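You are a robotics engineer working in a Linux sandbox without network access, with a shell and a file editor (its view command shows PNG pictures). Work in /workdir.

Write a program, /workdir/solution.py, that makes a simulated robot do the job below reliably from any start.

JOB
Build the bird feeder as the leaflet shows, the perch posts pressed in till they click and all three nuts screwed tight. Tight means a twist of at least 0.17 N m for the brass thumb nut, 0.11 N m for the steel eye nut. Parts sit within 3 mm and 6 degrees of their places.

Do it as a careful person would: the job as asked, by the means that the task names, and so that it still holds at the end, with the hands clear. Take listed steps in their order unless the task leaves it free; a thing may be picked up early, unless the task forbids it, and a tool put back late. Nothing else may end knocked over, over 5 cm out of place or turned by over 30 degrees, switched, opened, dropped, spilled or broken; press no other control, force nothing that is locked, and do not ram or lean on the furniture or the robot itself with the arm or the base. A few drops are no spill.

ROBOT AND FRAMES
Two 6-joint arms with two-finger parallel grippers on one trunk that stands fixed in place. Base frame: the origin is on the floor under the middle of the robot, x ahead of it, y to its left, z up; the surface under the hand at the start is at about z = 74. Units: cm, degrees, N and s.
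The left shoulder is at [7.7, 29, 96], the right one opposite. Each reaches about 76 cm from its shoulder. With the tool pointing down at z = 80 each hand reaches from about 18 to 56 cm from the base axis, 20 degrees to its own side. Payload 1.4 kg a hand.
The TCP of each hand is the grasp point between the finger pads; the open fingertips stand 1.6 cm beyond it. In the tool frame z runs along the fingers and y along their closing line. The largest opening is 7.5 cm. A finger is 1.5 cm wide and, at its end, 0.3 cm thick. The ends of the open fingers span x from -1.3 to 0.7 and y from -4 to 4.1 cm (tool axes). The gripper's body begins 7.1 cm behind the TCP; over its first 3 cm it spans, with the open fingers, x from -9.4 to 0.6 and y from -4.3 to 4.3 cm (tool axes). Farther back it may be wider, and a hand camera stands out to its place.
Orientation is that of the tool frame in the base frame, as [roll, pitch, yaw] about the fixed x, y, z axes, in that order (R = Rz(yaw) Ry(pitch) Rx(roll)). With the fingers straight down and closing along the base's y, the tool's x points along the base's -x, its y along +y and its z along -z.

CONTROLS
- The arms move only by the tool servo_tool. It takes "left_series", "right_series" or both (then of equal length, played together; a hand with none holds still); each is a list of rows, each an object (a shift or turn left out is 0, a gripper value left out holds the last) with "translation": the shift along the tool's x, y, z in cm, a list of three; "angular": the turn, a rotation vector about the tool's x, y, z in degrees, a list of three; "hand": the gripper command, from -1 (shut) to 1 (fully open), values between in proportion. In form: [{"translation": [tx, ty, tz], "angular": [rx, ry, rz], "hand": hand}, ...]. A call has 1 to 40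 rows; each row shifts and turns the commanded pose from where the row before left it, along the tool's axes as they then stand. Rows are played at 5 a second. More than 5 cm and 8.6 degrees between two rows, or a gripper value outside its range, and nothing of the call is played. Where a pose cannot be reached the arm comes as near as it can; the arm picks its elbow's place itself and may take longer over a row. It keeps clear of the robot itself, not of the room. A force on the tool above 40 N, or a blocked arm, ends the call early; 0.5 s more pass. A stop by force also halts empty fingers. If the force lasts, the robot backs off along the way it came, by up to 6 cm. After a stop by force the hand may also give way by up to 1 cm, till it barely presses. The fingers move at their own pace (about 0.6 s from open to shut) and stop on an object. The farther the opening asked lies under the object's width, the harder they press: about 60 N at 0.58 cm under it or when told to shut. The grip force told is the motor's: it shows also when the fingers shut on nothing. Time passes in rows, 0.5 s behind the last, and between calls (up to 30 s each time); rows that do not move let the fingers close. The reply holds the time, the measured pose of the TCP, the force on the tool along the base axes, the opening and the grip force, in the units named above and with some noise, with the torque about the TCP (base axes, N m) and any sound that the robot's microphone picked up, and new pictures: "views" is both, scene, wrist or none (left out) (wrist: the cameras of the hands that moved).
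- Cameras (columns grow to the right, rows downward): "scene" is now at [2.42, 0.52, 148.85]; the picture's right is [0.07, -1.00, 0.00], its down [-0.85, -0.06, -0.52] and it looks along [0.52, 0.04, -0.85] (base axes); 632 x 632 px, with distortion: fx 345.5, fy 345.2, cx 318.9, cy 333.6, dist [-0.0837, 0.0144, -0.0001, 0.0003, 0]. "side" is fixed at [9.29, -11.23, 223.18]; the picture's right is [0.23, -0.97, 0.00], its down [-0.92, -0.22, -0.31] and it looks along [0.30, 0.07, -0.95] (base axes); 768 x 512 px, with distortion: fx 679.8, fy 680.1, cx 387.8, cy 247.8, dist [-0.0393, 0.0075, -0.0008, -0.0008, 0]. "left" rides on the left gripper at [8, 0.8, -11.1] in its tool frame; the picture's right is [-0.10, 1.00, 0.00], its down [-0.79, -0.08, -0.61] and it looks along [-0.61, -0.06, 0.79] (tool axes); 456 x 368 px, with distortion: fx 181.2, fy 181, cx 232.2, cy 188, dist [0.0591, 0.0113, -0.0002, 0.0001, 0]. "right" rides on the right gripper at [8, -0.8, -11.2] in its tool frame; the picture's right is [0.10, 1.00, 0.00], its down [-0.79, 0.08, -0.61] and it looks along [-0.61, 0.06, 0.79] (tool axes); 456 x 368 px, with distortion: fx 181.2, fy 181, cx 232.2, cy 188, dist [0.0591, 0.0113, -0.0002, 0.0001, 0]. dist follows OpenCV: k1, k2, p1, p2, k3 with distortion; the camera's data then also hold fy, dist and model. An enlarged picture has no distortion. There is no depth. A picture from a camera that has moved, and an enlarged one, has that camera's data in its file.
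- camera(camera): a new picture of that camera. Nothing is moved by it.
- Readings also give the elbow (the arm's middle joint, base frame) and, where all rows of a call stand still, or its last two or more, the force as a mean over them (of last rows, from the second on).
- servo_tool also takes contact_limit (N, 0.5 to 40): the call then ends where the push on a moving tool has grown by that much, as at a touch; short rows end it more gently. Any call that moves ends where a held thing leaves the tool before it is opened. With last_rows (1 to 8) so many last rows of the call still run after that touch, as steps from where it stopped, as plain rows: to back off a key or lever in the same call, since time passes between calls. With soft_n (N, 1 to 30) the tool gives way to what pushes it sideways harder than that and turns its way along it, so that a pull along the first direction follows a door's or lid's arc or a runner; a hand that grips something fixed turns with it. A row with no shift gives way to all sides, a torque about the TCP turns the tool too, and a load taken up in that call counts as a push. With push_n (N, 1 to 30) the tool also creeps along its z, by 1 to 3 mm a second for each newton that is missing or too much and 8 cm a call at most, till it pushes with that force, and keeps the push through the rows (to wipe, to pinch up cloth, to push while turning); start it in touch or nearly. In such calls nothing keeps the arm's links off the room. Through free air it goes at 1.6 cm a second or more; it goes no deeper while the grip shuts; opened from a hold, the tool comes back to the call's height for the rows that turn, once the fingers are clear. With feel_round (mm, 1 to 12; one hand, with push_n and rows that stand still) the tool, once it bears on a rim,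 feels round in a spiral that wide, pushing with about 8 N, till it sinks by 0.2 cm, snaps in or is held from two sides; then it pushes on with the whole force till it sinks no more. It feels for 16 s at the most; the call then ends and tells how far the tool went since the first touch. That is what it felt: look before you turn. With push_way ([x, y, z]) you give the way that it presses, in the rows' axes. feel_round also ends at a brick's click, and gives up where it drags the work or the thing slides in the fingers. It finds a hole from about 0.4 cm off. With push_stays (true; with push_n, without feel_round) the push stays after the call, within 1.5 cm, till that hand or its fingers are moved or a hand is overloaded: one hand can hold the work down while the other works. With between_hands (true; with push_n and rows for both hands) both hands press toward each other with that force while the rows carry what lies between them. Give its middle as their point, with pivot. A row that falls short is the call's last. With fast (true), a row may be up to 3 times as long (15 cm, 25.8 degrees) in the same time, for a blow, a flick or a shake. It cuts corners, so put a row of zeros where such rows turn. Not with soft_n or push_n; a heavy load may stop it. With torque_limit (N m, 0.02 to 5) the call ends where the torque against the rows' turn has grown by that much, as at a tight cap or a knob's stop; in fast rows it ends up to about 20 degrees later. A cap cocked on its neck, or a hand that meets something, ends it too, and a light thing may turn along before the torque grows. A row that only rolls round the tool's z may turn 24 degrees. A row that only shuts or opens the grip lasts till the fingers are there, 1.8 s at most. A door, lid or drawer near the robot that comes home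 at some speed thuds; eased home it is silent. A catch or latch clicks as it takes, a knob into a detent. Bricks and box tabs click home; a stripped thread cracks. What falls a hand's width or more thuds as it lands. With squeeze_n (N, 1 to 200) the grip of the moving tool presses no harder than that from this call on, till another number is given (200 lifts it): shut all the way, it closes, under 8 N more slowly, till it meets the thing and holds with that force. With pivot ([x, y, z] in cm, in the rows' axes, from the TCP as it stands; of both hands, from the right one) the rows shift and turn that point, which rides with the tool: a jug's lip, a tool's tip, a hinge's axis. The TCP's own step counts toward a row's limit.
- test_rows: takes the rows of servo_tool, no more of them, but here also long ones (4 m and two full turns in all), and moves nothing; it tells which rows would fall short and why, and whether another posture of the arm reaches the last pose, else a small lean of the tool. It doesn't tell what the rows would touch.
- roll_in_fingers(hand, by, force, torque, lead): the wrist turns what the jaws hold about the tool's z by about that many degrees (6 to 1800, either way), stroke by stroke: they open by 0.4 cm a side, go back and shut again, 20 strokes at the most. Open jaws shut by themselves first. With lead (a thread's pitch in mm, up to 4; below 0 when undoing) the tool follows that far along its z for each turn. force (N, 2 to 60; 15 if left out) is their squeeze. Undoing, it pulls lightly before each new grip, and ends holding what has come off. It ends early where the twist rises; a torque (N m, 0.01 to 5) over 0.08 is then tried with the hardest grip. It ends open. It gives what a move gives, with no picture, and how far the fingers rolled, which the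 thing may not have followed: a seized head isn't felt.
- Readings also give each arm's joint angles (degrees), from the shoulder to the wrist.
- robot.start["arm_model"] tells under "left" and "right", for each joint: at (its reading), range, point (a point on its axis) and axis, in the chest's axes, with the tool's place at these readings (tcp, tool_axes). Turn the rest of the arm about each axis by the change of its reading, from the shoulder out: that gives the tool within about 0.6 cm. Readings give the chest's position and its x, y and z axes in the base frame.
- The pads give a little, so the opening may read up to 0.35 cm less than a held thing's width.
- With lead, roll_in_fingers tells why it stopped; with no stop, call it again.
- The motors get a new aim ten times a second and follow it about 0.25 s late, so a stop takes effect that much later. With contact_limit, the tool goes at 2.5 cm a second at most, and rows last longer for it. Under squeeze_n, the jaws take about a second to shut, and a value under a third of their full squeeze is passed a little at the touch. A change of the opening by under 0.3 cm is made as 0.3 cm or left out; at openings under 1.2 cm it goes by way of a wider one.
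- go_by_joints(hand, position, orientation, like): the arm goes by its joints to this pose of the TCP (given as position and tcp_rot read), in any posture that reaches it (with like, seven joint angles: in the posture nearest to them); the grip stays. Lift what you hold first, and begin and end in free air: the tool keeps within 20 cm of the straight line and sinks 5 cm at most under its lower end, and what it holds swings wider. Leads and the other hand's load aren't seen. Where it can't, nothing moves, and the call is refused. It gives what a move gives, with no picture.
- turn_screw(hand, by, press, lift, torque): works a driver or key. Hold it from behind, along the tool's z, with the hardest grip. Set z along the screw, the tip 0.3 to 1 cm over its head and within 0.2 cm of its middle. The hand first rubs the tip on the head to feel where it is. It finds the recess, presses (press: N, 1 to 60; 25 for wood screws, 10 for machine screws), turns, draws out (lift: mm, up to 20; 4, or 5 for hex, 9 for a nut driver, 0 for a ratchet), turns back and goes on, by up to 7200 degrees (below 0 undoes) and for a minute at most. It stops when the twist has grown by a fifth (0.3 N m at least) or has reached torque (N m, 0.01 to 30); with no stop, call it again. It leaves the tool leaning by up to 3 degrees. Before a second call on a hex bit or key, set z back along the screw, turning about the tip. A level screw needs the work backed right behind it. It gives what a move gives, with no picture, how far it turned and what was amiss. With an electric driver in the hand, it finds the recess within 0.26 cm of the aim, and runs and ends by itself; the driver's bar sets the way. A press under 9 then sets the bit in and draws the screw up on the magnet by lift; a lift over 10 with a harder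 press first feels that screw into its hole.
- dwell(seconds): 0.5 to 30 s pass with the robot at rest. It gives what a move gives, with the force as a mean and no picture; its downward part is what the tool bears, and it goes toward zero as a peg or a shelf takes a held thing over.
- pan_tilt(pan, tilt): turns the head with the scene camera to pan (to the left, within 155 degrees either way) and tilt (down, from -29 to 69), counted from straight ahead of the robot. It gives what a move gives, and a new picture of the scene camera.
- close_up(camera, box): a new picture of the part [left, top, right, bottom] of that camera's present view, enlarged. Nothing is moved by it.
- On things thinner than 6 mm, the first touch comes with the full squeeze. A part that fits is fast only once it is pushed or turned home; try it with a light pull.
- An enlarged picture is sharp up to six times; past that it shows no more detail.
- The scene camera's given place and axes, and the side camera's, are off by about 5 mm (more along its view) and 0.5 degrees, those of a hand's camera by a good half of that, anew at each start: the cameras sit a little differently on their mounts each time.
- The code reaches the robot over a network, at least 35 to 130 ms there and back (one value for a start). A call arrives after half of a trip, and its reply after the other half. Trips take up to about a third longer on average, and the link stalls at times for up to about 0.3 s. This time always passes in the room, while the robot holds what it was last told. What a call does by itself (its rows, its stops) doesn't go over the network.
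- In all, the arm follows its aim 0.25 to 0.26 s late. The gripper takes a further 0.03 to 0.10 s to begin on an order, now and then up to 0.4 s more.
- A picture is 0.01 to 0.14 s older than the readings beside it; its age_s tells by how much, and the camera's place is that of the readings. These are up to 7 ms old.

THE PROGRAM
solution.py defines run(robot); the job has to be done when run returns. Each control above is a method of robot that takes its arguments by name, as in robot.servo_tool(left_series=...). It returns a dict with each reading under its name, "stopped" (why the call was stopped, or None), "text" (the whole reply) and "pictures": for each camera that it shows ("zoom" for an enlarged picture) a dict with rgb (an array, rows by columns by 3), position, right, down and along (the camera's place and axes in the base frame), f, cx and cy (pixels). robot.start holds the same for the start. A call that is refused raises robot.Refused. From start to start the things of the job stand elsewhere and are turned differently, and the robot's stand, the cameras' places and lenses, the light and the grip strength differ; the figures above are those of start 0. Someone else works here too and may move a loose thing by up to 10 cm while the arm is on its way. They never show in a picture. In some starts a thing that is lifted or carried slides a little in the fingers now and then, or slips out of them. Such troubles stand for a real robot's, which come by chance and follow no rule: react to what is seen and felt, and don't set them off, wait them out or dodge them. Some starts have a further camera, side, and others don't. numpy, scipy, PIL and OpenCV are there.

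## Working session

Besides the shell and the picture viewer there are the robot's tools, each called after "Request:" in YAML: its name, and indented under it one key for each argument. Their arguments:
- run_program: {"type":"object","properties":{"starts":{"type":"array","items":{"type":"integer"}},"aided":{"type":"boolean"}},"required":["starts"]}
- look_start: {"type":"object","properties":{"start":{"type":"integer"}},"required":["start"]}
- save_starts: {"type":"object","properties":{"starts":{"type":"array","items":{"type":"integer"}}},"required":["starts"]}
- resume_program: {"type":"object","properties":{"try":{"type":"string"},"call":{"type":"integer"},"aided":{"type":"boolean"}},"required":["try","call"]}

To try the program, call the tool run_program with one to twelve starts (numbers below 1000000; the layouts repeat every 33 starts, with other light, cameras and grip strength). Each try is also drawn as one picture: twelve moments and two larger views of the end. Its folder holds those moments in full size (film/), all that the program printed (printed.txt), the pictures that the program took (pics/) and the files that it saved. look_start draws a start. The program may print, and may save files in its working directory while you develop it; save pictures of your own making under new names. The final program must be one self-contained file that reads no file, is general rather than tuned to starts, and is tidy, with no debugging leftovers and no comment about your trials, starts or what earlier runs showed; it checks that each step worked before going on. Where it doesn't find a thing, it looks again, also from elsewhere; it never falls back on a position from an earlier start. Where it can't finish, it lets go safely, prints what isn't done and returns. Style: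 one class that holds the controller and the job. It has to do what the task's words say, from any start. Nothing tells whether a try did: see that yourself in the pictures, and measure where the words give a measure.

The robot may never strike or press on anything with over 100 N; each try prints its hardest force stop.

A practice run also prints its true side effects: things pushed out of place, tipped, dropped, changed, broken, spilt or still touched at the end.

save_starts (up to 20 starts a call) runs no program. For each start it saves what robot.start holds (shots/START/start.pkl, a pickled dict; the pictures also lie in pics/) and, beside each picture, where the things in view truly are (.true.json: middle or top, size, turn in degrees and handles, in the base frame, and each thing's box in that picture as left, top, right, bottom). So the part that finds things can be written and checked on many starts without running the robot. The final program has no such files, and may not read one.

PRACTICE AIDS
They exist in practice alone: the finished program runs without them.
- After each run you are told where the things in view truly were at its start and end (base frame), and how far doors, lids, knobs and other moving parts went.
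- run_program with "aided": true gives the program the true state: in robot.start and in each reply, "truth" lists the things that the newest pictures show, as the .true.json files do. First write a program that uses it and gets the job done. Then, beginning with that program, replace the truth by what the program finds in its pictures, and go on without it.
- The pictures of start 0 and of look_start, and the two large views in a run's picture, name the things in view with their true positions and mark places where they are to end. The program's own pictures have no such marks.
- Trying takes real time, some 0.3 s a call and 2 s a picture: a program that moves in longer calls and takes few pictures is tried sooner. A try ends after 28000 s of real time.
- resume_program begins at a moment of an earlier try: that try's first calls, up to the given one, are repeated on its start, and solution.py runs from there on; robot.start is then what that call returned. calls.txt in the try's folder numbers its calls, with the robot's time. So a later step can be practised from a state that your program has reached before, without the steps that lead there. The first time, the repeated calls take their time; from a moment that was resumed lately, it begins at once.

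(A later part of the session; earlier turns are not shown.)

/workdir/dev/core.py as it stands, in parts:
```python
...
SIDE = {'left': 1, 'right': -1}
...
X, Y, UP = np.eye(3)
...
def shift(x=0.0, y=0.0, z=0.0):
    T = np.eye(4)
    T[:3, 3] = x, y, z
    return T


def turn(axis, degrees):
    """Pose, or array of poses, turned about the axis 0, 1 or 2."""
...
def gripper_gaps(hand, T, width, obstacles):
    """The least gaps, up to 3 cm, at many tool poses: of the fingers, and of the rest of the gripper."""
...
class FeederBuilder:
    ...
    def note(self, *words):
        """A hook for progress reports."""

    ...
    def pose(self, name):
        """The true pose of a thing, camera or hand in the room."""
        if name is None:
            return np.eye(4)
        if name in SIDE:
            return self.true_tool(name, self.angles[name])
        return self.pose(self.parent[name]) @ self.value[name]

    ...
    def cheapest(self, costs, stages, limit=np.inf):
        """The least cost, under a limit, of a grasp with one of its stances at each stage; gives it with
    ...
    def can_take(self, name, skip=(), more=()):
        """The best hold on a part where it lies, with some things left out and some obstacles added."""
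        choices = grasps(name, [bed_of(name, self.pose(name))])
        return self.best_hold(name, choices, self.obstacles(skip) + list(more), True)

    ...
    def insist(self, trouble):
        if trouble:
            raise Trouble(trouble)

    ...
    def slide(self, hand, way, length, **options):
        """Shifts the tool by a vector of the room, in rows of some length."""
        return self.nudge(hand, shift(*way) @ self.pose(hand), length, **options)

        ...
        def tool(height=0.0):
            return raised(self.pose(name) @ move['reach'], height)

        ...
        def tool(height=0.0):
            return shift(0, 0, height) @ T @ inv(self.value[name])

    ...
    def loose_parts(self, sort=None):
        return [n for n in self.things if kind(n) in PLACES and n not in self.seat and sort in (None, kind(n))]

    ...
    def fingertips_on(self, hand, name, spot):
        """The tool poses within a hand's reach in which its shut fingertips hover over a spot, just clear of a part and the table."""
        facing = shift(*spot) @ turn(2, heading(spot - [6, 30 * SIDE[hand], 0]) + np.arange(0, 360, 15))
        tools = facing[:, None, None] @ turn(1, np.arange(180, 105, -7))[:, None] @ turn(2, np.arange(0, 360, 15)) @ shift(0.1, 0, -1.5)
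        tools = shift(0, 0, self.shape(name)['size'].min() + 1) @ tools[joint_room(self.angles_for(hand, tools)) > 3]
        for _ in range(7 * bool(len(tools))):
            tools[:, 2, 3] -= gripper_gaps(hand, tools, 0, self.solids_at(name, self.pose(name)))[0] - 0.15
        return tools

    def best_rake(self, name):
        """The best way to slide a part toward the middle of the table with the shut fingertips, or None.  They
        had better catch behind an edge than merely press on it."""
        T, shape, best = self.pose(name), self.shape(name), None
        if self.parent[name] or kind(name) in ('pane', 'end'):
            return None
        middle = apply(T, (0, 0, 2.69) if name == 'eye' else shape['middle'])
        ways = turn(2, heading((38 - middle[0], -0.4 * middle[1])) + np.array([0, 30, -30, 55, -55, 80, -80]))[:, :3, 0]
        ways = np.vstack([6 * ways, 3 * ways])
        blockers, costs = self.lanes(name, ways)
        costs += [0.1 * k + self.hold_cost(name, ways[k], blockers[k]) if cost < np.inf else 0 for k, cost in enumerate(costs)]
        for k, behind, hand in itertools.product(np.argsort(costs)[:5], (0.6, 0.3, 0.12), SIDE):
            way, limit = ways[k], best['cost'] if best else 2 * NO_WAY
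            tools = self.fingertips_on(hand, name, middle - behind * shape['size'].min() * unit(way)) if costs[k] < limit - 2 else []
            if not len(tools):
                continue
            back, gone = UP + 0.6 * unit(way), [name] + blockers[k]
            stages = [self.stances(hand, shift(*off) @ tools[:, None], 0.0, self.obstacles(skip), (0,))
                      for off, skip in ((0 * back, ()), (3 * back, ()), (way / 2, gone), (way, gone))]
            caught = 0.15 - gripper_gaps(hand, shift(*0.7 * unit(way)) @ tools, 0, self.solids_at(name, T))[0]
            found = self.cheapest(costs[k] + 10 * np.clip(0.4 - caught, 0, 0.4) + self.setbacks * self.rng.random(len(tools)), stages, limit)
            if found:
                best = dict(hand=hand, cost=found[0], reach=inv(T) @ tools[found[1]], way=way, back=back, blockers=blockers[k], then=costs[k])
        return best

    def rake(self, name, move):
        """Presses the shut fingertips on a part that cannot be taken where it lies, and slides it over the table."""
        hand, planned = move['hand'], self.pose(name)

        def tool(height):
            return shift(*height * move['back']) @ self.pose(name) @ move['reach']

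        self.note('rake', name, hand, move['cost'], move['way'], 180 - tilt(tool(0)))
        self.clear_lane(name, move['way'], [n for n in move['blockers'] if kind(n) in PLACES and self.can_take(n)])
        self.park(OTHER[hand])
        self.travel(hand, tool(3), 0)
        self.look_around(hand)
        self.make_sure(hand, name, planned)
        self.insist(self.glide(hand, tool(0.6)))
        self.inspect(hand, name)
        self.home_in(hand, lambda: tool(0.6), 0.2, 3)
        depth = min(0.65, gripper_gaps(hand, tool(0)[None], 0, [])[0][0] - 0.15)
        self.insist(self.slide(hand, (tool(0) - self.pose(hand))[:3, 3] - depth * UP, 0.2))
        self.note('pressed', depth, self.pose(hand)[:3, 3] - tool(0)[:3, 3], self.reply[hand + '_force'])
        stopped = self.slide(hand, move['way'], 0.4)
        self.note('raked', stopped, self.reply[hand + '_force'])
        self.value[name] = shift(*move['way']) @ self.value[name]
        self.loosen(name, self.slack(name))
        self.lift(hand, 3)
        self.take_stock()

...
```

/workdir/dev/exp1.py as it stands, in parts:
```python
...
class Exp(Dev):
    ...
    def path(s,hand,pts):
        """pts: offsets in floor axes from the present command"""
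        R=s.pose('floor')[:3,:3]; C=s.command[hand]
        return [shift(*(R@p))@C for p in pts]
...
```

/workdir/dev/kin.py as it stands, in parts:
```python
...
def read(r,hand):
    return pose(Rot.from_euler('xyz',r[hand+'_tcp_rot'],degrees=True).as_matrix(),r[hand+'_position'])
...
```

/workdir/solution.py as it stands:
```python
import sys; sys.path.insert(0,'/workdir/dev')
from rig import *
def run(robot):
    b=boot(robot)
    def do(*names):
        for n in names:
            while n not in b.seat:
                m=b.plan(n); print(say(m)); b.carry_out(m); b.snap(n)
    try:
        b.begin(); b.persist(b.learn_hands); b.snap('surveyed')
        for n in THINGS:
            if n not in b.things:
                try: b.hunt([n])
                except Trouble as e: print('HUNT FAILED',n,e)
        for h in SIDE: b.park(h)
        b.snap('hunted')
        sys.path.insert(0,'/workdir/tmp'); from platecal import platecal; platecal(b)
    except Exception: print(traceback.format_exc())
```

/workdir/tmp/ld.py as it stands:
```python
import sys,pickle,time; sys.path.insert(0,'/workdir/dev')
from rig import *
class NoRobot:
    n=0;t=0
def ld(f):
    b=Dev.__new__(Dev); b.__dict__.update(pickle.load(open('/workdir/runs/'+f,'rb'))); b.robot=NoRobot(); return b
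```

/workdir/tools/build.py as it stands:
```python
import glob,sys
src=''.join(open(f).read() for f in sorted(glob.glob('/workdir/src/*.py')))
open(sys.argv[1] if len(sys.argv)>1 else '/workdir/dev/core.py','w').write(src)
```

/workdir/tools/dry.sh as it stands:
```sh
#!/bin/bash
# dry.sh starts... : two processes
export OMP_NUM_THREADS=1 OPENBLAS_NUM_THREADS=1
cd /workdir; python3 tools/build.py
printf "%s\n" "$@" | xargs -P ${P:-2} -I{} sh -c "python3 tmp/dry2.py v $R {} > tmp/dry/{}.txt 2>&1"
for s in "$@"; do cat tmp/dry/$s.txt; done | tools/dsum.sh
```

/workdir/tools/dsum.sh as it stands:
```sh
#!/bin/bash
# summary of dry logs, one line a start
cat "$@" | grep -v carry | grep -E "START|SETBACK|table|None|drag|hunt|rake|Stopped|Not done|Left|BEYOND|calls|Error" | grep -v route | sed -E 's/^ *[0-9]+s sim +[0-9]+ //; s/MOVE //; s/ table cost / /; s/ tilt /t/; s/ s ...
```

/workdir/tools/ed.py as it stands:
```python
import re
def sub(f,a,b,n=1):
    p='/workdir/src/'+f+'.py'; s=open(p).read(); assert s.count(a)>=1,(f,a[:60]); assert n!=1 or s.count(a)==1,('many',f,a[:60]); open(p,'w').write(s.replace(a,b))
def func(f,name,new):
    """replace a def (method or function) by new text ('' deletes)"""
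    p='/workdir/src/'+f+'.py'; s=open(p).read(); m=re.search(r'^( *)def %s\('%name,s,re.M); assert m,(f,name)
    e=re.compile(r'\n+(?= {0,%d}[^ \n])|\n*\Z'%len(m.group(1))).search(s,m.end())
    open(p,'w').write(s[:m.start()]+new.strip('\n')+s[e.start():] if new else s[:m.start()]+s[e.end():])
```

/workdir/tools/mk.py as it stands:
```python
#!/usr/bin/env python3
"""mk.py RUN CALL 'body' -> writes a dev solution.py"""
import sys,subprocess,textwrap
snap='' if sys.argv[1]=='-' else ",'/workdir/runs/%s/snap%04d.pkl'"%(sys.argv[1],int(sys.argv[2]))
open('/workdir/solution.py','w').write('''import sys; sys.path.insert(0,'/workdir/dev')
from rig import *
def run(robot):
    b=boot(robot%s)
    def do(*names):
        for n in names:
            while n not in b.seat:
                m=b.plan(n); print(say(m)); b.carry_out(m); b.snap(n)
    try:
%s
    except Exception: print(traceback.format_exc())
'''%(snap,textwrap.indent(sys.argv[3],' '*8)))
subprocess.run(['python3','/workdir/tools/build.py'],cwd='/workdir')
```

```bash
cd /workdir && cat > tmp/e1.py <<'EOF'
import sys; sys.path.insert(0,'tools')
from ed import *
sub('60_room',"turn(1, np.arange(180, 105, -7))[:, None]","turn(1, np.r_[180:140:-8, 140:112:-2.5])[:, None]")
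sub('60_room',"np.argsort(costs)[:5], (0.6, 0.3, 0.12), SIDE)","np.argsort(costs)[:4], (0.6, 0.3, 0.12, 0), SIDE)")
sub('60_room','''        depth = min(0.65, gripper_gaps(hand, tool(0)[None], 0, [])[0][0] - 0.15)
        self.insist(self.slide(hand, (tool(0) - self.pose(hand))[:3, 3] - depth * UP, 0.2))
        self.note('pressed', depth, self.pose(hand)[:3, 3] - tool(0)[:3, 3], self.reply[hand + '_force'])
''','''        self.insist(self.slide(hand, (tool(0) - self.pose(hand))[:3, 3], 0.2))
        for _ in range(5):
            if self.reply[hand + '_force'][2] > 4 or min(gripper_gaps(hand, self.pose(hand)[None], 0, [])) < 0.25:
                break
            self.insist(self.slide(hand, -0.3 * UP, 0.15))
            self.note('pressed', self.pose(hand)[:3, 3] - tool(0)[:3, 3], self.reply[hand + '_force'])
''')
EOF
python3 tmp/e1.py && python3 tools/build.py && cat > tmp/t2.py <<'EOF'
exec(open('tmp/ld.py').read())
import glob
for run,n in (('038_start1/snap0067','wedge'),('036_start12/snap0683',None),('038_start12/snap0077',None),('038_start1/snap0067','eye'),('031_start5/snap0043','eye'),('031_start6/snap0043','eye'),('031_start6/snap0043','roof')):
    b=ld(run+'.pkl'); b.setbacks=0
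    if n is None: n=max(b.loose_parts('post'),key=lambda n:b.pose(n)[0,3])
    if n not in b.things: continue
    t=time.time(); h=b.can_take(n); print(run,n,np.round(b.pose(n)[:3,3],1),np.round(b.pose(n)[:3,2],1),h and (h['hand'],h['cost'],h['width']),time.time()-t)
    r=b.best_rake(n); print('   ',r and (r['hand'],round(r['cost'],1),round(r['then'],1),r['way'],np.round((b.pose(n)@r['reach']@shift(0,0,1.5))[:3,2:],2).T.ravel()),time.time()-t)
EOF
python3 tmp/t2.py
```

```text
038_start1/snap0067 wedge [17.6 13.2 74. ] [ 0. -0.  1.] None 1.8297533988952637
    ('left', np.float64(5.7), np.float64(3.8), array([ 5.81, -1.51,  0.  ]), array([-0.64, -0.03, -0.77, 16.51, 13.41, 77.55])) 6.457069158554077
036_start12/snap0683 post 4 [ 80.4 -38.5  74.8] [-0.8  0.5  0. ] None 0.10760712623596191
    ('right', np.float64(9.2), np.float64(2.7), array([-5.91, -1.02,  0.  ]), array([  0.78,   0.13,  -0.61,  78.73, -37.49,  75.98])) 2.147667407989502
038_start12/snap0077 post 4 [ 80.  -39.6  74.8] [-1.   0.3  0. ] None 0.09274768829345703
    None 2.274031639099121
038_start1/snap0067 eye [ 69.  -34.   75.2] [-0.3 -0.9 -0.2] ('right', np.float64(5.128770012840672), np.float64(2.0)) 0.03424835205078125
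    ('right', np.float64(3.7), np.float64(2.8), array([-5.4 ,  2.61,  0.  ]), array([  0.4 ,  -0.04,  -0.91,  68.47, -36.55,  74.95])) 3.012273073196411
031_start5/snap0043 eye [ 77.8 -16.6  75.2] [-0.4  0.9 -0.2] None 0.02395343780517578
    None 3.6086578369140625
031_start6/snap0043 eye [67.7 -5.5 75.2] [-0.2  1.  -0.2] ('right', np.float64(8.637471704985462), np.float64(4.3)) 0.04219937324523926
    ('right', np.float64(8.9), np.float64(6.6), array([-1.28, -5.86,  0.  ]), array([ 0.55,  0.44, -0.71, 67.05, -2.96, 75.19])) 4.272578477859497
031_start6/snap0043 roof [71.4 41.  73.9] [ 0. -0.  1.] ('left', np.float64(2.224321807536376), np.float64(2.4)) 0.0584871768951416
    ('left', np.float64(3.9), np.float64(2.4), array([-0.93, -5.93,  0.  ]), array([ 0.57,  0.29, -0.77, 72.03, 44.16, 78.22])) 1.167809009552002
```

```bash
cd /workdir && (W=700 timeout 570 tools/dry.sh 20 21 22 23 24 25 26 27 28 29 30 31 1 12 > tmp/dryall1.txt 2>&1; cat tmp/dryall1.txt; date)
```

```text
START 20 [49. -3.]: drag floor [-9. -1. 0.] ; post 3 right 3.1 w1.6t10s0; post 4 right 11.9 w1.0t40s0; drag rack [-1.5 0. 0. ] ; post 4 right 6.8 w1.6t35s0; post 4 right 3.3 w1.6t40s0; calls 579 pics 521;
START 21 [46. 9.]: drag floor [-15. -5. 0.] ; post 1 right 3.5 w1.6t0s0; post 2 right 12.7 w0.8t15s24; drag rack [ 0. -3. 0.] ; post 2 right 6.7 w1.6t35s0; post 3 right 13.3 w1.6t40s33; calls 536 pics 500;
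START 22 [47. 1.]: drag floor [-6. -1. 0.] ; post 1 right 3.5 w1.6t5s0; post 3 right 3.5 w1.6t0s0; post 4 right 5.5 w1.6t40s15; cup 2 right 1.8 w4.8t40s0; calls 581 pics 515;
START 23 [43. -2.]: post 3 right 6.5 w4.0t0s8; post 4 right 6.6 w1.6t40s17; thumb 2 right 2.7 w2.5t10s0; calls 551 pics 500;
START 24 [38. -7.]: post 1 right 3.8 w1.6t5s0; post 2 right 4.5 w1.6t20s0; post 4 right 7.7 w1.6t40s17; eye right 11.1 w2.0t39s0; calls 522 pics 488;
START 25 [47. -7.]: drag floor [-7. 3. 0.] ; post 1 right 4.2 w1.6t0s0; post 3 right 6.2 w1.6t40s0; None; drag rack [-5. 0. 0.] ; post 4 right 7.5 w4.0t50s0; post 4 left 3.3 w1.6t40s0; eye right 15.7 w2.0t44s24; drag rack [ 5. -0. 0.] ; calls 634 pics 556;
START 26 [38. 3.]: post 2 right 3.8 w1.6t10s0; post 1 right 3.7 w1.6t0s0; post 3 right 5.2 w1.6t40s15; calls 551 pics 498;
START 27 [47. 7.]: drag floor [-7. -3. 0.] ; post 4 right 3.0 w1.6t5s0; post 2 right 7.7 w1.6t40s45; post 1 right 7.9 w4.0t40s0; post 1 left 3.3 w1.6t40s0; cup 1 right 0.3 w4.8t0s0; thumb 1 right 2.1 w2.5t0s0; calls 563 pics 515;
START 28 [38. 13.]: wedge left 3.2 w3.9t10s0; post 3 right 3.3 w1.6t15s0; post 1 right 3.6 w1.6t0s0; post 2 right 5.6 w1.6t15s0; cup 1 right 0.3 w4.8t0s0; calls 527 pics 492;
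START 29 [42. 13.]: post 4 right 3.0 w1.6t0s0; post 2 right 7.7 w1.6t5s21; post 1 right 9.9 w1.6t50s30; post 1 left 3.3 w1.6t40s0; post 3 right 7.4 w1.6t40s21; cup 2 right 0.3 w4.8t0s0; thumb 2 right 3.4 w2.5t0s0; calls 562 pics 512;
START 30 [45. 11.]: drag floor [-4. -1. 0.] ; post 1 right 3.7 w1.6t5s0; post 4 right 4.5 w4.0t20s0; post 3 left 8.1 w4.0t40s0; thumb 1 right 4.5 w2.5t40s0; eye right 12.3 w2.0t46s0; calls 533 pics 498;
START 31 [46. 1.]: drag floor [-5. -1. 0.] ; post 1 right 3.0 w1.6t0s0; post 2 right 3.5 w1.6t0s0; post 3 right 3.1 w1.6t0s0; post 4 right 9.2 w1.6t40s33; drag rack [-1.5 0. 0. ] ; thumb 2 right 3.9 w2.5t35s0; thumb 1 right 3.6 w2.5t30s0; calls 606 pics 538;
START 1 [38. 1.]: None; rake wedge left 5.67724703575081 [ 5.81 -1.51 0. ] 40.0; post 4 right 3.3 w1.6t15s0; post 3 right 3.9 w1.6t0s0; post 1 right 3.9 w1.6t5s0; post 2 left 9.1 w1.6t40s46; calls 539 pics 495;
START 12 [66. 10.]: drag floor [-13. 0. 0.] ; pan 2 right 2.3 w4.0t15s0; pan 1 left 5.1 w4.0t25s0; drag floor [-10. -3. 0.] ; post 2 right 5.3 w1.6t35s0; None; drag rack [0. 3. 0.] ; post 4 right 14.1 w0.8t35s33; rake post 4 right 11.601324822403786 [-5.93 -0.91 0. ] 57.499999999999986; cup 1 right 1.7 w4.8t45s0; end 1 right 3.3 w1.8t55s0; None; drag rack [-16. -6. 0.] ; drag rack [16. 2.99 0. ] ; calls 760 pics 639;

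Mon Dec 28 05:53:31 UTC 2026
```

```bash
cd /workdir && python3 - <<'EOF'
import sys; sys.path.insert(0,'tools')
from ed import *
sub('60_room',"(0.6, 0.3, 0.12, 0), SIDE)","(0.6, 0.3, 0.1, -0.1, -0.3), SIDE)")
sub('60_room',"found = self.cheapest(costs[k] + 10 * np.clip(0.4 - caught, 0, 0.4) + self.setbacks * self.rng.random(len(tools)), stages, limit)","extra = 10 * np.clip(0.4 - caught, 0, 0.4) - 5 * min(behind, 0) + self.setbacks * self.rng.random(len(tools))\n            found = self.cheapest(costs[k] + extra, stages, limit)")
EOF
cat src/35_search.py src/37_watch.py
```

```text
    # ------------------------------------------------------------ finding things

    def learn_table(self, picture):
        """Notes how the table looks to a camera."""
        on_table = np.zeros(picture['rgb'].shape[:2], np.uint8)
        blot(on_table, picture, apply(inv(self.pose(self.eye(picture['camera']))), box((28, 66), (-48, 48), (TABLE,))), 1)
        seen = tones(picture)[on_table > 0][::7]
        seen = seen[seen[:, 0] > np.percentile(seen[:, 0], 85) - 0.5]
        tone = np.median(seen, 0)
        for _ in range(4):
            tone = np.median(seen[np.argsort(np.abs(seen - tone)[:, 1:].sum(1))[:len(seen) // 2]], 0)
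        self.table_tone[picture['camera']] = tone

    def learn_extent(self, picture):
        """Notes the usable part of the table: what the things span, and what is seen to be bare in front of them."""
        outline = np.vstack([self.footprint(n, self.pose(n)) for n in self.things])
        ahead = np.arange(max(outline[..., 0].min(), 20), 18, -1.0)
        uv = pixels(picture, apply(inv(self.pose('scene')), box(ahead, range(-36, 37, 4), (TABLE,))))
        off = sample(tones(picture), uv.reshape(len(ahead), -1, 2)) - self.table_tone['scene']
        bare = (np.abs(off) < [0.35, 0.1, 0.06]).all(2).mean(1) > 0.8
        edge = ahead[np.argmin(np.r_[bare[:-1], False])] + 2
        front = np.float32([[[edge, -36]], [[edge, 36]]])[:2 * (edge < ahead[0])]
        self.table = cv2.convexHull(np.vstack([outline, front]))

    def unexplained(self, picture, things):
        """A mask of what the robot and some known things do not hide."""
        view = inv(self.pose(self.eye(picture['camera'])))
        mask = np.ones(picture['rgb'].shape[:2], np.uint8)
        blot(mask, picture, apply(view, PLATE), 0, 4)
        for name in things:
            T = view @ self.pose(name)
            for piece in self.shape(name)['pieces']:
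                blot(mask, picture, apply(T, piece), 0, 1 + 0.3 * picture['f'] / max(T[2, 3], 10))
        for h in SIDE:
            F = self.true_links(h)
            bodies = [apply(F[link], corners) for link, corners, _ in ARM_PIECES[h] + [(6, CARRIAGE, None)] if h != picture['camera']]
            for s in (1, -1):
                bodies.append(apply(F[6] @ shift(0, s * self.width[h] / 2, 0), FINGER_CORNERS * [1, s, 1]))
            for corners in bodies:
                blot(mask, picture, apply(view, corners), 0, 4 + 0.015 * picture['f'] * (picture['camera'] == 'scene'))
        return mask > 0

    def search(self, picture, names, any_way_up=False, on_floor=False):
        """Looks in a picture for those of the named things whose place is not known: on the table, or
        else on the feeder's floor."""
        camera, view = picture['camera'], self.pose(self.eye(picture['camera']))
        relative = tones(picture) - self.table_tone[camera]
        striking = standing_out(picture, picture['f'] / (1.2 * (view[2, 3] - TABLE)))
        in_area = np.zeros(relative.shape[:2], np.uint8)
        blot(in_area, picture, apply(inv(view), apply(self.pose('floor'), SHAPES['floor']['corners']) if on_floor else AREA), 1)
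        likes, matches = {}, {}
        for name in [n for n in names if n not in self.things]:
            shape, colour = self.shape(name), self.shape(name)['colour']
            if colour not in likes:
                likes[colour] = likeness(relative, colour) * (striking if colour in ('steel', 'paper') else 1)
            beds = ['floor'] + ['pan'] * (colour != 'steel') if on_floor else []
            like, free = likes[colour], self.unexplained(picture, [n for n in self.things if kind(n) not in beds])
            places = [T for T in self.slots(name) if name == 'rack' or
                      sample(like, pixels(picture, apply(inv(view) @ T, shape['edges'][None, :, :3]))).mean() > 0.1]
            if any(self.confirm(name, camera, [T], 0.25, 1.5, 0.4) for T in places) or (kind(name) == 'pane' and not any_way_up):
                continue
            ways = rests(name)[:None if any_way_up or kind(name) == 'post' else 1]
            if on_floor:
                ways = [shift(0, 0, SHAPES['floor']['size'][2]) @ T for T in ways]
            elif kind(name) == 'end' and not any_way_up:
                ways = [shift(0, 0, HOLLOW['rack']) @ T for T in ways]
            keys = []
            for area, window in patches(free & (in_area > 0) & (like > 0.4), 3)[:10]:
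                scale = picture['f'] / apply(inv(view), ground(picture, view, (window[:2] + window[2:]) / 2, TABLE))[2]
                if area > 0.05 * np.prod(np.sort(shape['size'])[1:]) * scale ** 2:
                    key = (kind(name),) + tuple(window)
                    if key not in matches:
                        matches[key] = match_shape(picture, view, shape, ways, window, like, free)
                    keys += [key] if matches[key] and matches[key][0][0] > 0.45 else []
            for key in sorted(keys, key=lambda key: 0.2 * self.times_missed(name, matches[key][0][1]) - matches[key][0][0])[:3]:
                poses, best = [], matches[key][0][0]
                for score, T in matches.pop(key):
                    if score > best - 0.15 and all(self.differ(T, other) for other in poses):
                        poses.append(T)
                matches[key] = []
                if self.confirm(name, camera, poses[:4], 0.25 + 0.02 * shape['size'].max(), 4, 0.66 - 0.3 * best):
                    break

    def times_missed(self, name, T):
        """How often a thing of this kind has turned out not to be near a pose."""
        return sum(sort == kind(name) and np.linalg.norm(middle - apply(T, self.shape(name)['middle'])) < 3 for sort, middle in self.mirages)

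    def differ(self, A, B):
        far, turned = apart(A, B)
        return far > 0.8 or turned > 20

    def slots(self, name):
        """Free places in the rack or holder where a thing may stand."""
        if name == 'rack':
            return [self.pose(n) @ inv(SLOTS['end'][0]) for n in self.things if kind(n) == 'end']
        stand = STANDS.get(kind(name))
        places = [self.pose(stand) @ T for T in SLOTS[kind(name)]] if stand in self.things else []
        return [T for T in places if not self.taken(name, T)]

    def taken(self, name, T):
        """Whether a known thing already is where another would be at T."""
        middle = apply(T, self.shape(name)['middle'])
        for other in [n for n in self.things if kind(n) != 'rod']:
            planes = moved_solids(self.pose(other), self.shape(other)['solids'], 0.25 * (other not in HOLLOW))
            if np.linalg.norm(apply(self.pose(other), self.shape(other)['middle']) - middle) < 1.5 or (planes @ [*middle, 1]).max(1).min() < 0:
                return True
        return False

    def settle_in_stands(self):
        """Ties what stands in a slot to its rack or holder."""
        for name in self.things:
            stand = STANDS.get(kind(name))
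            if stand in self.things and self.parent[name] is None:
                for slot in SLOTS[kind(name)]:
                    T = self.nearest_alike(name, self.pose(stand) @ slot, self.pose(name))
                    far, turned = apart(T, self.pose(name))
                    if far < 1.5 and turned < 10:
                        self.loosen(name, spread((0, 0, 0.3), 1))
                        self.attach(name, stand)
                        self.measure(name, stand, inv(self.pose(stand)) @ T, spread((0.15, 0.15, 0.03), 1.5))

    def nearest_alike(self, name, T, near):
        """Of the poses in which a thing looks as it does at T, the one nearest to another."""
        R = T[:3, :3].T @ near[:3, :3]
        yaw = heading((R[0, 0] + R[1, 1], R[1, 0] - R[0, 1]))
        span = self.shape(name)['headings']
        return T @ turn(2, yaw if kind(name) in ROUND else span * round(yaw / span))

    def confirm(self, name, camera, poses, place, yaw, needed):
        """Takes a close look at some poses that a thing may have, and enters the best if it fits.  A part that
        was lost may also lie askew, or on the floor."""
        shape = self.shape(name)
        picture = self.zoom(camera, apply(poses[0], shape['corners']), 1.5)
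        if picture is None:
            return False
        trials = [(T, ()) for T in poses] + [(T, (0.5, 7)) for T in poses if name in self.value and kind(name) in PLACES]
        fits = [self.fit(picture, name, T, level_spread(T, shape['middle'], place, yaw, *askew)) for T, askew in trials]
        scores = [f['score'] + 0.15 * (f['colour'] - 0.6) - 0.3 * (1 - f['part']) ** 2 - 0.05 * bool(askew) for f, (_, askew) in zip(fits, trials)]
        found, (T, askew) = fits[np.argmax(scores)], trials[np.argmax(scores)]
        self.note('confirm', name, np.round(scores, 2), 'needs %.2f colour %.2f part %.2f' % (needed, found['colour'], found['part']))
        if max(scores) < max(needed, 0.55 if name == 'holder' else 0.38) or found['part'] < 0.25 or found['colour'] < 0.15 - 0.09 * (found['score'] > 0.65) \
                or self.taken(name, self.pose(self.eye(camera)) @ found['pose']):
            return False
        on_floor = kind(name) in PLACES and self.over_floor(name, T)
        self.enter(name, T, level_spread(T, shape['middle'], 2, 15, *((0.5, 7) if on_floor else askew)))
        self.things.append(name)
        self.accept(picture, name, found)
        if on_floor:
            self.attach(name, 'floor')
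        self.settle_in_stands()
        for k, u in enumerate((7.4, -7.4) if name == 'floor' and 'rod 1' not in self.things else ()):
            self.things.append(f'rod {k + 1}')
            self.seated(f'rod {k + 1}', shift(u, 0, 0), spread((0.02, 0.02, 0.03), 0.05))
        return True

    def over_floor(self, name, T):
        return 'floor' in self.things and (np.abs(apply(inv(self.pose('floor')) @ T, self.shape(name)['middle'])) < [15, 9.5, 99]).all()

    def seated(self, name, place, play):
        self.seat[name] = place
        self.enter(name, place, play, 'floor')

    def survey(self):
        """One sharp picture of the whole work area from the head."""
        tiles = [self.zoom('scene', box(x, y, (TABLE,))) for x in ((16, 46), (46, 88)) for y in ((-58, -20), (-20, 20), (20, 58))]
        return mosaic(self.zoom('scene', np.vstack([AREA, [[92, 0, 102]]])), tiles)

    def forget(self, name):
        self.things.remove(name)
        self.mirages.append((kind(name), apply(self.pose(name), self.shape(name)['middle'])))
        self.seat.pop(name, None)
        self.fast.discard(name)
        self.enter(name, self.pose(name), spread(1, 1))

    def take_stock(self):
        """Parks the arms, checks from the head that things are where they were, and looks for the others."""
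        for hand in SIDE:
            self.park(hand)
        picture = self.survey()
        for name in [n for n in self.things if kind(n) not in ('rod', 'leaflet') and self.parent[n] not in SIDE]:
            if name in HOLLOW:
                self.follow(name)
            elif self.refit(picture, name) is False and self.inspect('scene', name) is False:
                self.forget(name)
        self.search_thoroughly(picture, THINGS)
        self.note('survey', picture)

    def search_thoroughly(self, picture, names):
        """Searches for things as they are laid out, and for those that were lost also as they may have fallen:
        straight into their places, on the table, or on the floor."""
        def lost():
            return [n for n in names if n in self.value and n not in self.things and 'floor' in self.things]

        for name in [n for n in lost() if kind(n) in PLACES and kind(n) not in NUTS]:
            for T in self.pose('floor') @ np.array(self.free_places(name)):
                if np.linalg.norm((T - self.pose(name))[:2, 3]) < 2 and name not in self.things:
                    self.confirm(name, picture['camera'], [self.nearest_alike(name, T, self.pose(name))], 0.4, 3, 0.55)
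        self.search(picture, names)
        for on_floor in (False, True):
            if lost():
                self.search(picture, lost(), True, on_floor)

    def table_points(self):
        """Points just over the bare table, and which of them the head cannot see well."""
        P = box(range(17, 82, 2), range(-54, 55, 2), (TABLE + 0.7,))
        for name in [n for n in self.things if self.parent[n] is None]:
            P = P[gaps_between(P[:, None, :2], self.footprint(name, self.pose(name))[:, 0]) > 0.7]
        view = inv(self.pose('scene'))
        solids = [moved_solids(view @ self.pose(n), self.shape(n)['solids'], 0.4) for n in self.things if self.parent[n] not in SIDE]
        return P, hidden(apply(view, P), np.concatenate(solids + [moved_solids(view, PLATE_SOLID, 1.0)]))

    def viewpoints(self, points):
        """Postures for a look with a hand's camera, as (hand, joint readings, which of some points it sees)."""
        obstacles, found = self.obstacles(), []
        for hand, s in SIDE.items():
            T = np.array([shift(6, 30 * s, z) @ turn(2, -s * swing) @ shift(out) @ turn(1, 180 - lean) @ turn(2, roll)
                          for z, swing, out, lean, roll in itertools.product(
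                              (96, 104), range(-30, 81, 15), (24, 34, 44, 54, 62), (0, 25, 50), (0, 70, -70))])
            T = T[joint_room(self.angles_for(hand, T)) > 5]
            for tool in T[np.minimum(*self.clearances(hand, T, 7.5, obstacles)) > 2.5] if not self.held(hand) else []:
                view = inv(tool @ self.value[hand + ' eye'])
                P = apply(view, points)
                seen = (np.abs(P[:, 0]) < 0.9 * P[:, 2]) & (np.abs(P[:, 1] + 0.25 * P[:, 2]) < 0.55 * P[:, 2])
                seen &= np.linalg.norm(P, axis=1) < 40
                if seen.any():
                    solids = [moved_solids(view, np.array([o[2] for o in obstacles]), 0.3), moved_solids(view @ tool, gripper_solids(7.5), 0.3)]
                    seen[seen] = ~hidden(P[seen], np.concatenate(solids))
                    found.append((hand, self.angles_for(hand, tool), seen))
        return found

    def hunt(self, names):
        """Looks for one of some things: from the head, then with the hands, first where the head cannot see."""
        self.take_stock()
        points, blind = self.table_points()
        worth, views = np.where(blind, 1, 0.03), []
        for _ in range(14):
            if any(n in self.things for n in names):
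                return
            views = views or self.viewpoints(points)
            hand, q, seen = max(views, key=lambda view: worth[view[2]].sum())
            self.park(OTHER[hand])
            self.go(hand, q, 7.5)
            self.look_around(hand)
            best = points[seen & (worth >= 0.5 * worth[seen].max())]
            for side in (best[best[:, 1] <= np.median(best[:, 1])], best[best[:, 1] > np.median(best[:, 1])]):
                picture = self.zoom(hand, side, 4)
                if picture is not None:
                    self.search_thoroughly(picture, THINGS)
                    self.note('hunted', picture)
            worth[seen] *= 0.01
        raise Trouble(f'no {kind(names[0])} is to be seen')

    # ------------------------------------------------------------ keeping track of things

    def refit(self, picture, name, keen=False):
        """Brings a thing's pose up to date from a picture.  The head also seeks round about for a loose
        thing that fits badly; with `keen`, any camera does for any thing.  True if it was seen, False if it
        is not there, None if the picture cannot tell."""
        found, slack, widened = self.fit(picture, name), self.slack(name), 0
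        roams = (keen or (picture['camera'] == 'scene' and self.parent[name] is None)) and not self.edge_on(picture, name)
        for scale, count, score in ((1, 25, 0.55), (12, 60, 0.65)) if roams else ():
            if found['count'] >= 8 and (found['score'] < 0.72 or (keen and scale == 1)):
                wider = self.fit(picture, name, extra=scale * slack)
                if wider['score'] > max(found['score'] + 0.06, score) and wider['count'] >= count:
                    found, widened = wider, scale
        self.note('fit', name, picture, found)
        if found['count'] < 20 or found['part'] < 0.08:
            return None
        score = found['score'] + 0.13 * (name == 'eye')    # bright steel takes the colour of what is behind it
        if score < 0.38:
            return False if found['part'] > 0.4 else None
        if score < 0.4 + 0.01 * min(found['odd'], 35) + 0.15 * (kind(name) in ('pane', 'rod')):
            return None
        if name not in SIDE and (widened or found['odd'] > 20):
            self.loosen(name, max(widened, 0.1) * slack)
        if picture['camera'] in SIDE and found['odd'] > 20 and self.parent.get(name) not in SIDE:
            self.loosen(picture['camera'] + ' local', spread(0.1, 0.15))
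        self.accept(picture, name, found)
        return True

    def slack(self, name):
        """How far a thing may slide unnoticed: on the table, in the fingers, or in its seat."""
        if name in SIDE or kind(name) == 'rod':
            return np.zeros((6, 6))
        if self.parent[name] in SIDE:
            A = adjoint(inv(self.value[name]) @ shift(0, 0, 0.5))
            return A @ spread((0.4, 0.03, 0.4), (1, 8, 1)) @ A.T
        if self.parent[name]:
            return spread(0.15, 1.5) if name in self.seat or self.parent[name] != 'floor' else spread(0.3, 5)
        return level_spread(self.pose(name), self.shape(name)['middle'], 0.6, 40 / self.shape(name)['size'].max(), 0.01, 0.05)

    def inspect(self, camera, name, also=(), margin=1.2):
        """Takes a close look at a thing, and at some others beside it."""
        picture = self.zoom(camera, apply(self.pose(name), self.shape(name)['corners']), margin)
        if picture is None:
            return None
        for other in also:
            self.refit(picture, other)
        return self.refit(picture, name, True)

    def follow(self, name):
        """Keeps track of the floor or the rack from the head, however far it has been shifted."""
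        T, shape = self.pose(name), self.shape(name)
        self.loosen(name, level_spread(T, shape['middle'], 0.03, 0.1, 0, 0))
        if self.inspect('scene', name, margin=2.5) is not False:
            return
        picture, fits = self.zoom('scene', apply(T, shape['corners']), 11), []
        for way in box(*[np.arange(-10.5, 11, 3.5)] * 2, (0,)):
            self.value[name] = shift(*way) @ T
            fits.append(self.fit(picture, name, extra=level_spread(T, shape['middle'], 1.8, 8)))
        self.value[name] = T
        found = max(fits, key=lambda f: f['score'] * (f['part'] > 0.2))
        if found['score'] < 0.55:
            raise Trouble(f'the {name} is not to be seen')
        self.loosen(name, level_spread(T, shape['middle'], 10, 20, 0.01, 0.05))
        self.accept(picture, name, found)
        raise Trouble(f'the {name} has been moved')

    def look_around(self, hand):
        """Tells where a hand is from all that its camera sees."""
        eye = hand + ' eye'
        picture = self.zoom(hand, apply(self.pose(eye), box((-9, 9), (-8, 3), (10,))), 0)
        if hand not in self.table_tone:
            self.learn_table(picture)
        standing = {n: T for n, T in self.in_view(picture).items() if not self.carrier(n)}
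        floor, at_hand = inv(self.pose(eye)) @ self.pose('floor'), adjoint(inv(self.pose('floor')) @ self.pose(hand))
        for scale in (2, 10) if standing else ():
            shape = scenery([(inv(floor) @ T, self.shape(n)) for n, T in standing.items()])
            cov = scale * (self.doubt('floor', eye) + at_hand @ spread(0.1, 0.2) @ at_hand.T)
            found = fit_pose(picture, shape, floor, cov, self.screens(picture, *standing), self.rng)
            self.note('around', picture, shape, found, apart(floor, found['pose']))
            if found['score'] > 0.5 and found['count'] > 25:
                self.loosen(hand + ' local', spread(0.1, 0.15) * (found['odd'] > 5))
                self.accept(picture, 'floor', found, at_hand @ spread(0.1, 0.25) @ at_hand.T)
                break
        if 'floor' in standing:
            self.refit(picture, 'floor')

    def learn_fingers(self, hand):
        """Finds how the hand's camera sits, from the open fingers in its picture."""
        picture = self.zoom(hand, apply(self.pose(hand), box((-3, 1), (-5.5, 5.5), (-3, 1.6))), 0.5)
        return self.refit(picture, hand)
```

```bash
cd /workdir && python3 tools/mk.py - 0 "print(time.ctime()); b.begin(); b.persist(b.learn_hands)
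for n in THINGS:
    if n not in b.things: b.persist(b.hunt,[n])
b.snap('found')
hard=sorted([(b.hold_cost(n),n) for n in b.loose_parts() if kind(n) not in ('pane','end')])[::-1]
print('HARD',[(round(c,1),n,np.round(b.pose(n)[:2,3],1)) for c,n in hard[:4]])
def job(n):
    for k in range(5):
        c=b.hold_cost(n); print('STATE',n,np.round(b.pose(n)[:3,3],1),np.round(b.pose(n)[:3,2],2),c)
        if not b.make_way(n): break
    b.set_aside(n)
for c,n in hard[:2]:
    if c>6.3: b.attempt(job,n)
b.wind_up(); print(time.ctime())"
```

```text
(no output)
```

Request:
run_program:
  starts: [1,5,12,6]

```text
start 1: the program ran to its end; ended at 142 s after 129 calls; force stops 0; side effects: none; picture: runs/039_start1/film.png
truly, at the start (base frame, cm): feeder floor middle [37.6, 0.6, 82.5], turned -91.0 degrees; seed wedge middle [17.8, 12.9, 75.8], turned -93.0 degrees; steel seed pan middle [22.5, -10.3, 74.9], turned -100.0 degrees; blue water cup middle [30.8, -48.1, 75.5], turned 59.0 degrees; perch rail middle [29.7, 31.5, 74.5], turned -92.0 degrees; hopper end middle [47.1, -22.7, 80.8], turned -89.0 degrees; clear hopper pane middle [44.4, -33.3, 78.4], turned -89.0 degrees; steel seed pan middle [24.1, -24.0, 74.9], turned -71.0 degrees; blue water cup middle [27.8, -39.6, 75.5], turned 51.0 degrees; perch rail middle [38.3, 34.6, 74.5], turned -98.0 degrees; hopper end middle [47.4, -43.9, 80.8], turned 91.0 degrees; clear hopper pane middle [50.0, -33.3, 78.4], turned -89.0 degrees; green feeder roof middle [60.7, 27.7, 76.7], turned 68.0 degrees; hanger bar middle [24.1, 23.0, 74.8], turned -96.0 degrees; green perch post middle [56.0, -6.4, 74.8], turned 33.0 degrees; green perch post middle [19.1, -47.4, 74.8], turned 57.0 degrees
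truly, at the end (base frame, cm): feeder floor middle [37.6, 0.6, 82.5], turned -91.0 degrees; seed wedge middle [54.4, 3.8, 75.8], turned -99.0 degrees; steel seed pan middle [22.5, -10.3, 74.9], turned -100.0 degrees; blue water cup middle [30.8, -48.1, 75.5], turned 59.0 degrees; perch rail middle [29.7, 31.5, 74.5], turned -92.0 degrees; hopper end middle [47.1, -22.7, 80.8], turned -89.0 degrees; clear hopper pane middle [44.4, -33.3, 78.4], turned -89.0 degrees; steel seed pan middle [24.1, -24.0, 74.9], turned -71.0 degrees; blue water cup middle [27.8, -39.6, 75.5], turned 51.0 degrees; perch rail middle [38.3, 34.6, 74.5], turned -98.0 degrees; hopper end middle [47.4, -43.9, 80.8], turned 91.0 degrees; clear hopper pane middle [50.0, -33.3, 78.4], turned -89.0 degrees; green feeder roof middle [60.7, 27.7, 76.7], turned 68.0 degrees; hanger bar middle [44.9, 28.8, 74.8], turned -100.0 degrees; green perch post middle [56.0, -6.4, 74.8], turned 33.0 degrees; green perch post middle [19.1, -47.4, 74.8], turned 57.0 degrees

start 5: the program ran to its end; ended at 234 s after 156 calls; force stops 0; side effects: gr peg block was pushed out of place; picture: runs/039_start5/film.png
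truly, at the start (base frame, cm): feeder floor middle [47.5, 5.5, 82.5], turned -94.0 degrees; seed wedge middle [32.3, 11.3, 75.8], turned -92.0 degrees; steel seed pan middle [31.8, -4.8, 74.9], turned -78.0 degrees; blue water cup middle [34.6, -15.7, 75.5], turned -123.0 degrees; perch rail middle [39.1, 35.9, 74.5], turned -86.0 degrees; hopper end middle [57.7, -18.2, 80.8], turned -90.0 degrees; clear hopper pane middle [54.9, -28.8, 78.4], turned -90.0 degrees; steel seed pan middle [40.1, -46.6, 74.9], turned -176.0 degrees; blue water cup middle [33.5, -25.7, 75.5], turned -39.0 degrees; perch rail middle [48.1, 39.1, 74.5], turned -86.0 degrees; hopper end middle [57.7, -39.4, 80.8], turned 90.0 degrees; clear hopper pane middle [60.5, -28.8, 78.4], turned -90.0 degrees; green feeder roof middle [59.9, 44.0, 76.7], turned 85.0 degrees; hanger bar middle [32.0, 29.9, 74.8], turned -83.0 degrees; green perch post middle [41.0, -26.3, 74.8], turned -9.0 degrees; green perch post middle [67.3, -11.3, 74.8], turned -8.0 degrees
truly, at the end (base frame, cm): feeder floor middle [47.5, 5.5, 82.5], turned -94.0 degrees; seed wedge middle [32.3, 11.3, 75.8], turned -92.0 degrees; steel seed pan middle [31.8, -4.8, 74.9], turned -78.0 degrees; blue water cup middle [34.6, -15.7, 75.5], turned -123.0 degrees; perch rail middle [39.1, 35.9, 74.5], turned -86.0 degrees; hopper end middle [52.4, -18.0, 80.8], turned -90.0 degrees; clear hopper pane middle [49.5, -28.6, 78.4], turned -90.0 degrees; steel seed pan middle [40.1, -46.6, 74.9], turned -176.0 degrees; blue water cup middle [33.5, -25.7, 75.5], turned -39.0 degrees; perch rail middle [48.1, 39.1, 74.5], turned -86.0 degrees; hopper end middle [52.3, -39.2, 80.8], turned 90.0 degrees; clear hopper pane middle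 [55.2, -28.6, 78.4], turned -90.0 degrees; green feeder roof middle [59.9, 44.0, 76.7], turned 85.0 degrees; hanger bar middle [32.0, 29.9, 74.8], turned -83.0 degrees; green perch post middle [41.0, -26.3, 74.8], turned -9.0 degrees; green perch post middle [67.3, -11.3, 74.8], turned -8.0 degrees

start 12: the program ran to its end; ended at 136 s after 128 calls; force stops 0; side effects: none; picture: runs/039_start12/film.png
truly, at the start (base frame, cm): feeder floor middle [66.7, 10.4, 82.5], turned 92.0 degrees; seed wedge middle [47.4, 22.5, 75.8], turned -8.0 degrees; steel seed pan middle [46.0, 7.5, 74.9], turned 7.0 degrees; blue water cup middle [41.0, -28.1, 75.5], turned 178.0 degrees; perch rail middle [49.1, 38.3, 74.5], turned -97.0 degrees; hopper end middle [68.6, -11.2, 80.8], turned -89.0 degrees; clear hopper pane middle [66.0, -21.8, 78.4], turned -89.0 degrees; steel seed pan middle [47.2, -15.6, 74.9], turned 80.0 degrees; blue water cup middle [55.4, -36.4, 75.5], turned -92.0 degrees; perch rail middle [53.7, 39.5, 74.5], turned -90.0 degrees; hopper end middle [69.0, -32.3, 80.8], turned 91.0 degrees; clear hopper pane middle [71.6, -21.7, 78.4], turned -89.0 degrees; green feeder roof middle [64.4, 47.2, 76.7], turned 89.0 degrees; hanger bar middle [42.2, 40.2, 74.8], turned -101.0 degrees; green perch post middle [79.0, -38.6, 74.8], turned 162.0 degrees; green perch post middle [48.2, -6.2, 74.8], turned -178.0 degrees
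truly, at the end (base frame, cm): feeder floor middle [66.7, 10.4, 82.5], turned 92.0 degrees; seed wedge middle [47.4, 22.5, 75.8], turned -8.0 degrees; steel seed pan middle [46.0, 7.5, 74.9], turned 7.0 degrees; blue water cup middle [41.0, -28.1, 75.5], turned 178.0 degrees; perch rail middle [49.1, 38.3, 74.5], turned -97.0 degrees; hopper end middle [68.7, -7.8, 80.8], turned -89.0 degrees; clear hopper pane middle [66.1, -18.5, 78.4], turned -89.0 degrees; steel seed pan middle [47.2, -15.6, 74.9], turned 80.0 degrees; blue water cup middle [55.4, -36.4, 75.5], turned -92.0 degrees; perch rail middle [53.7, 39.5, 74.5], turned -90.0 degrees; hopper end middle [69.0, -29.0, 80.8], turned 91.0 degrees; clear hopper pane middle [71.7, -18.4, 78.4], turned -89.0 degrees; green feeder roof middle [64.4, 47.2, 76.7], turned 89.0 degrees; hanger bar middle [42.2, 40.2, 74.8], turned -101.0 degrees; green perch post middle [80.0, -35.6, 74.8], turned -108.0 degrees; green perch post middle [48.2, -6.2, 74.8], turned -178.0 degrees

start 6: the program ran to its end; ended at 161 s after 112 calls; force stops 0; side effects: none; picture: runs/039_start6/film.png
truly, at the start (base frame, cm): feeder floor middle [53.0, 3.0, 82.5], turned -90.0 degrees; seed wedge middle [38.7, 15.2, 75.8], turned -76.0 degrees; steel seed pan middle [37.1, -5.8, 74.9], turned -90.0 degrees; blue water cup middle [37.2, -42.9, 75.5], turned 157.0 degrees; perch rail middle [43.7, 34.8, 74.5], turned 88.0 degrees; hopper end middle [64.8, -18.3, 80.8], turned -88.0 degrees; clear hopper pane middle [62.4, -29.0, 78.4], turned -88.0 degrees; steel seed pan middle [34.5, -23.1, 74.9], turned -92.0 degrees; blue water cup middle [44.4, -31.3, 75.5], turned 157.0 degrees; perch rail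 middle [54.8, 31.9, 74.5], turned -83.0 degrees; hopper end middle [65.6, -39.5, 80.8], turned 92.0 degrees; clear hopper pane middle [68.0, -28.8, 78.4], turned -88.0 degrees; green feeder roof middle [71.7, 40.8, 76.7], turned -20.0 degrees; hanger bar middle [36.6, 41.5, 74.8], turned 100.0 degrees; green perch post middle [45.1, -16.5, 74.8], turned 32.0 degrees; green perch post middle [56.0, -49.1, 74.8], turned 111.0 degrees
truly, at the end (base frame, cm): feeder floor middle [53.0, 3.0, 82.5], turned -90.0 degrees; seed wedge middle [38.7, 15.2, 75.8], turned -76.0 degrees; steel seed pan middle [37.1, -5.8, 74.9], turned -90.0 degrees; blue water cup middle [37.2, -42.9, 75.5], turned 157.0 degrees; perch rail middle [43.7, 34.8, 74.5], turned 88.0 degrees; hopper end middle [64.8, -18.3, 80.8], turned -88.0 degrees; clear hopper pane middle [62.4, -29.0, 78.4], turned -88.0 degrees; steel seed pan middle [34.5, -23.1, 74.9], turned -92.0 degrees; blue water cup middle [44.4, -31.3, 75.5], turned 157.0 degrees; perch rail middle [54.8, 31.9, 74.5], turned -83.0 degrees; hopper end middle [65.6, -39.5, 80.8], turned 92.0 degrees; clear hopper pane middle [68.0, -28.8, 78.4], turned -88.0 degrees; green feeder roof middle [71.7, 40.8, 76.7], turned -20.0 degrees; hanger bar middle [36.6, 41.5, 74.8], turned 100.0 degrees; green perch post middle [45.1, -16.5, 74.8], turned 32.0 degrees; green perch post middle [56.0, -49.1, 74.8], turned 111.0 degrees
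```

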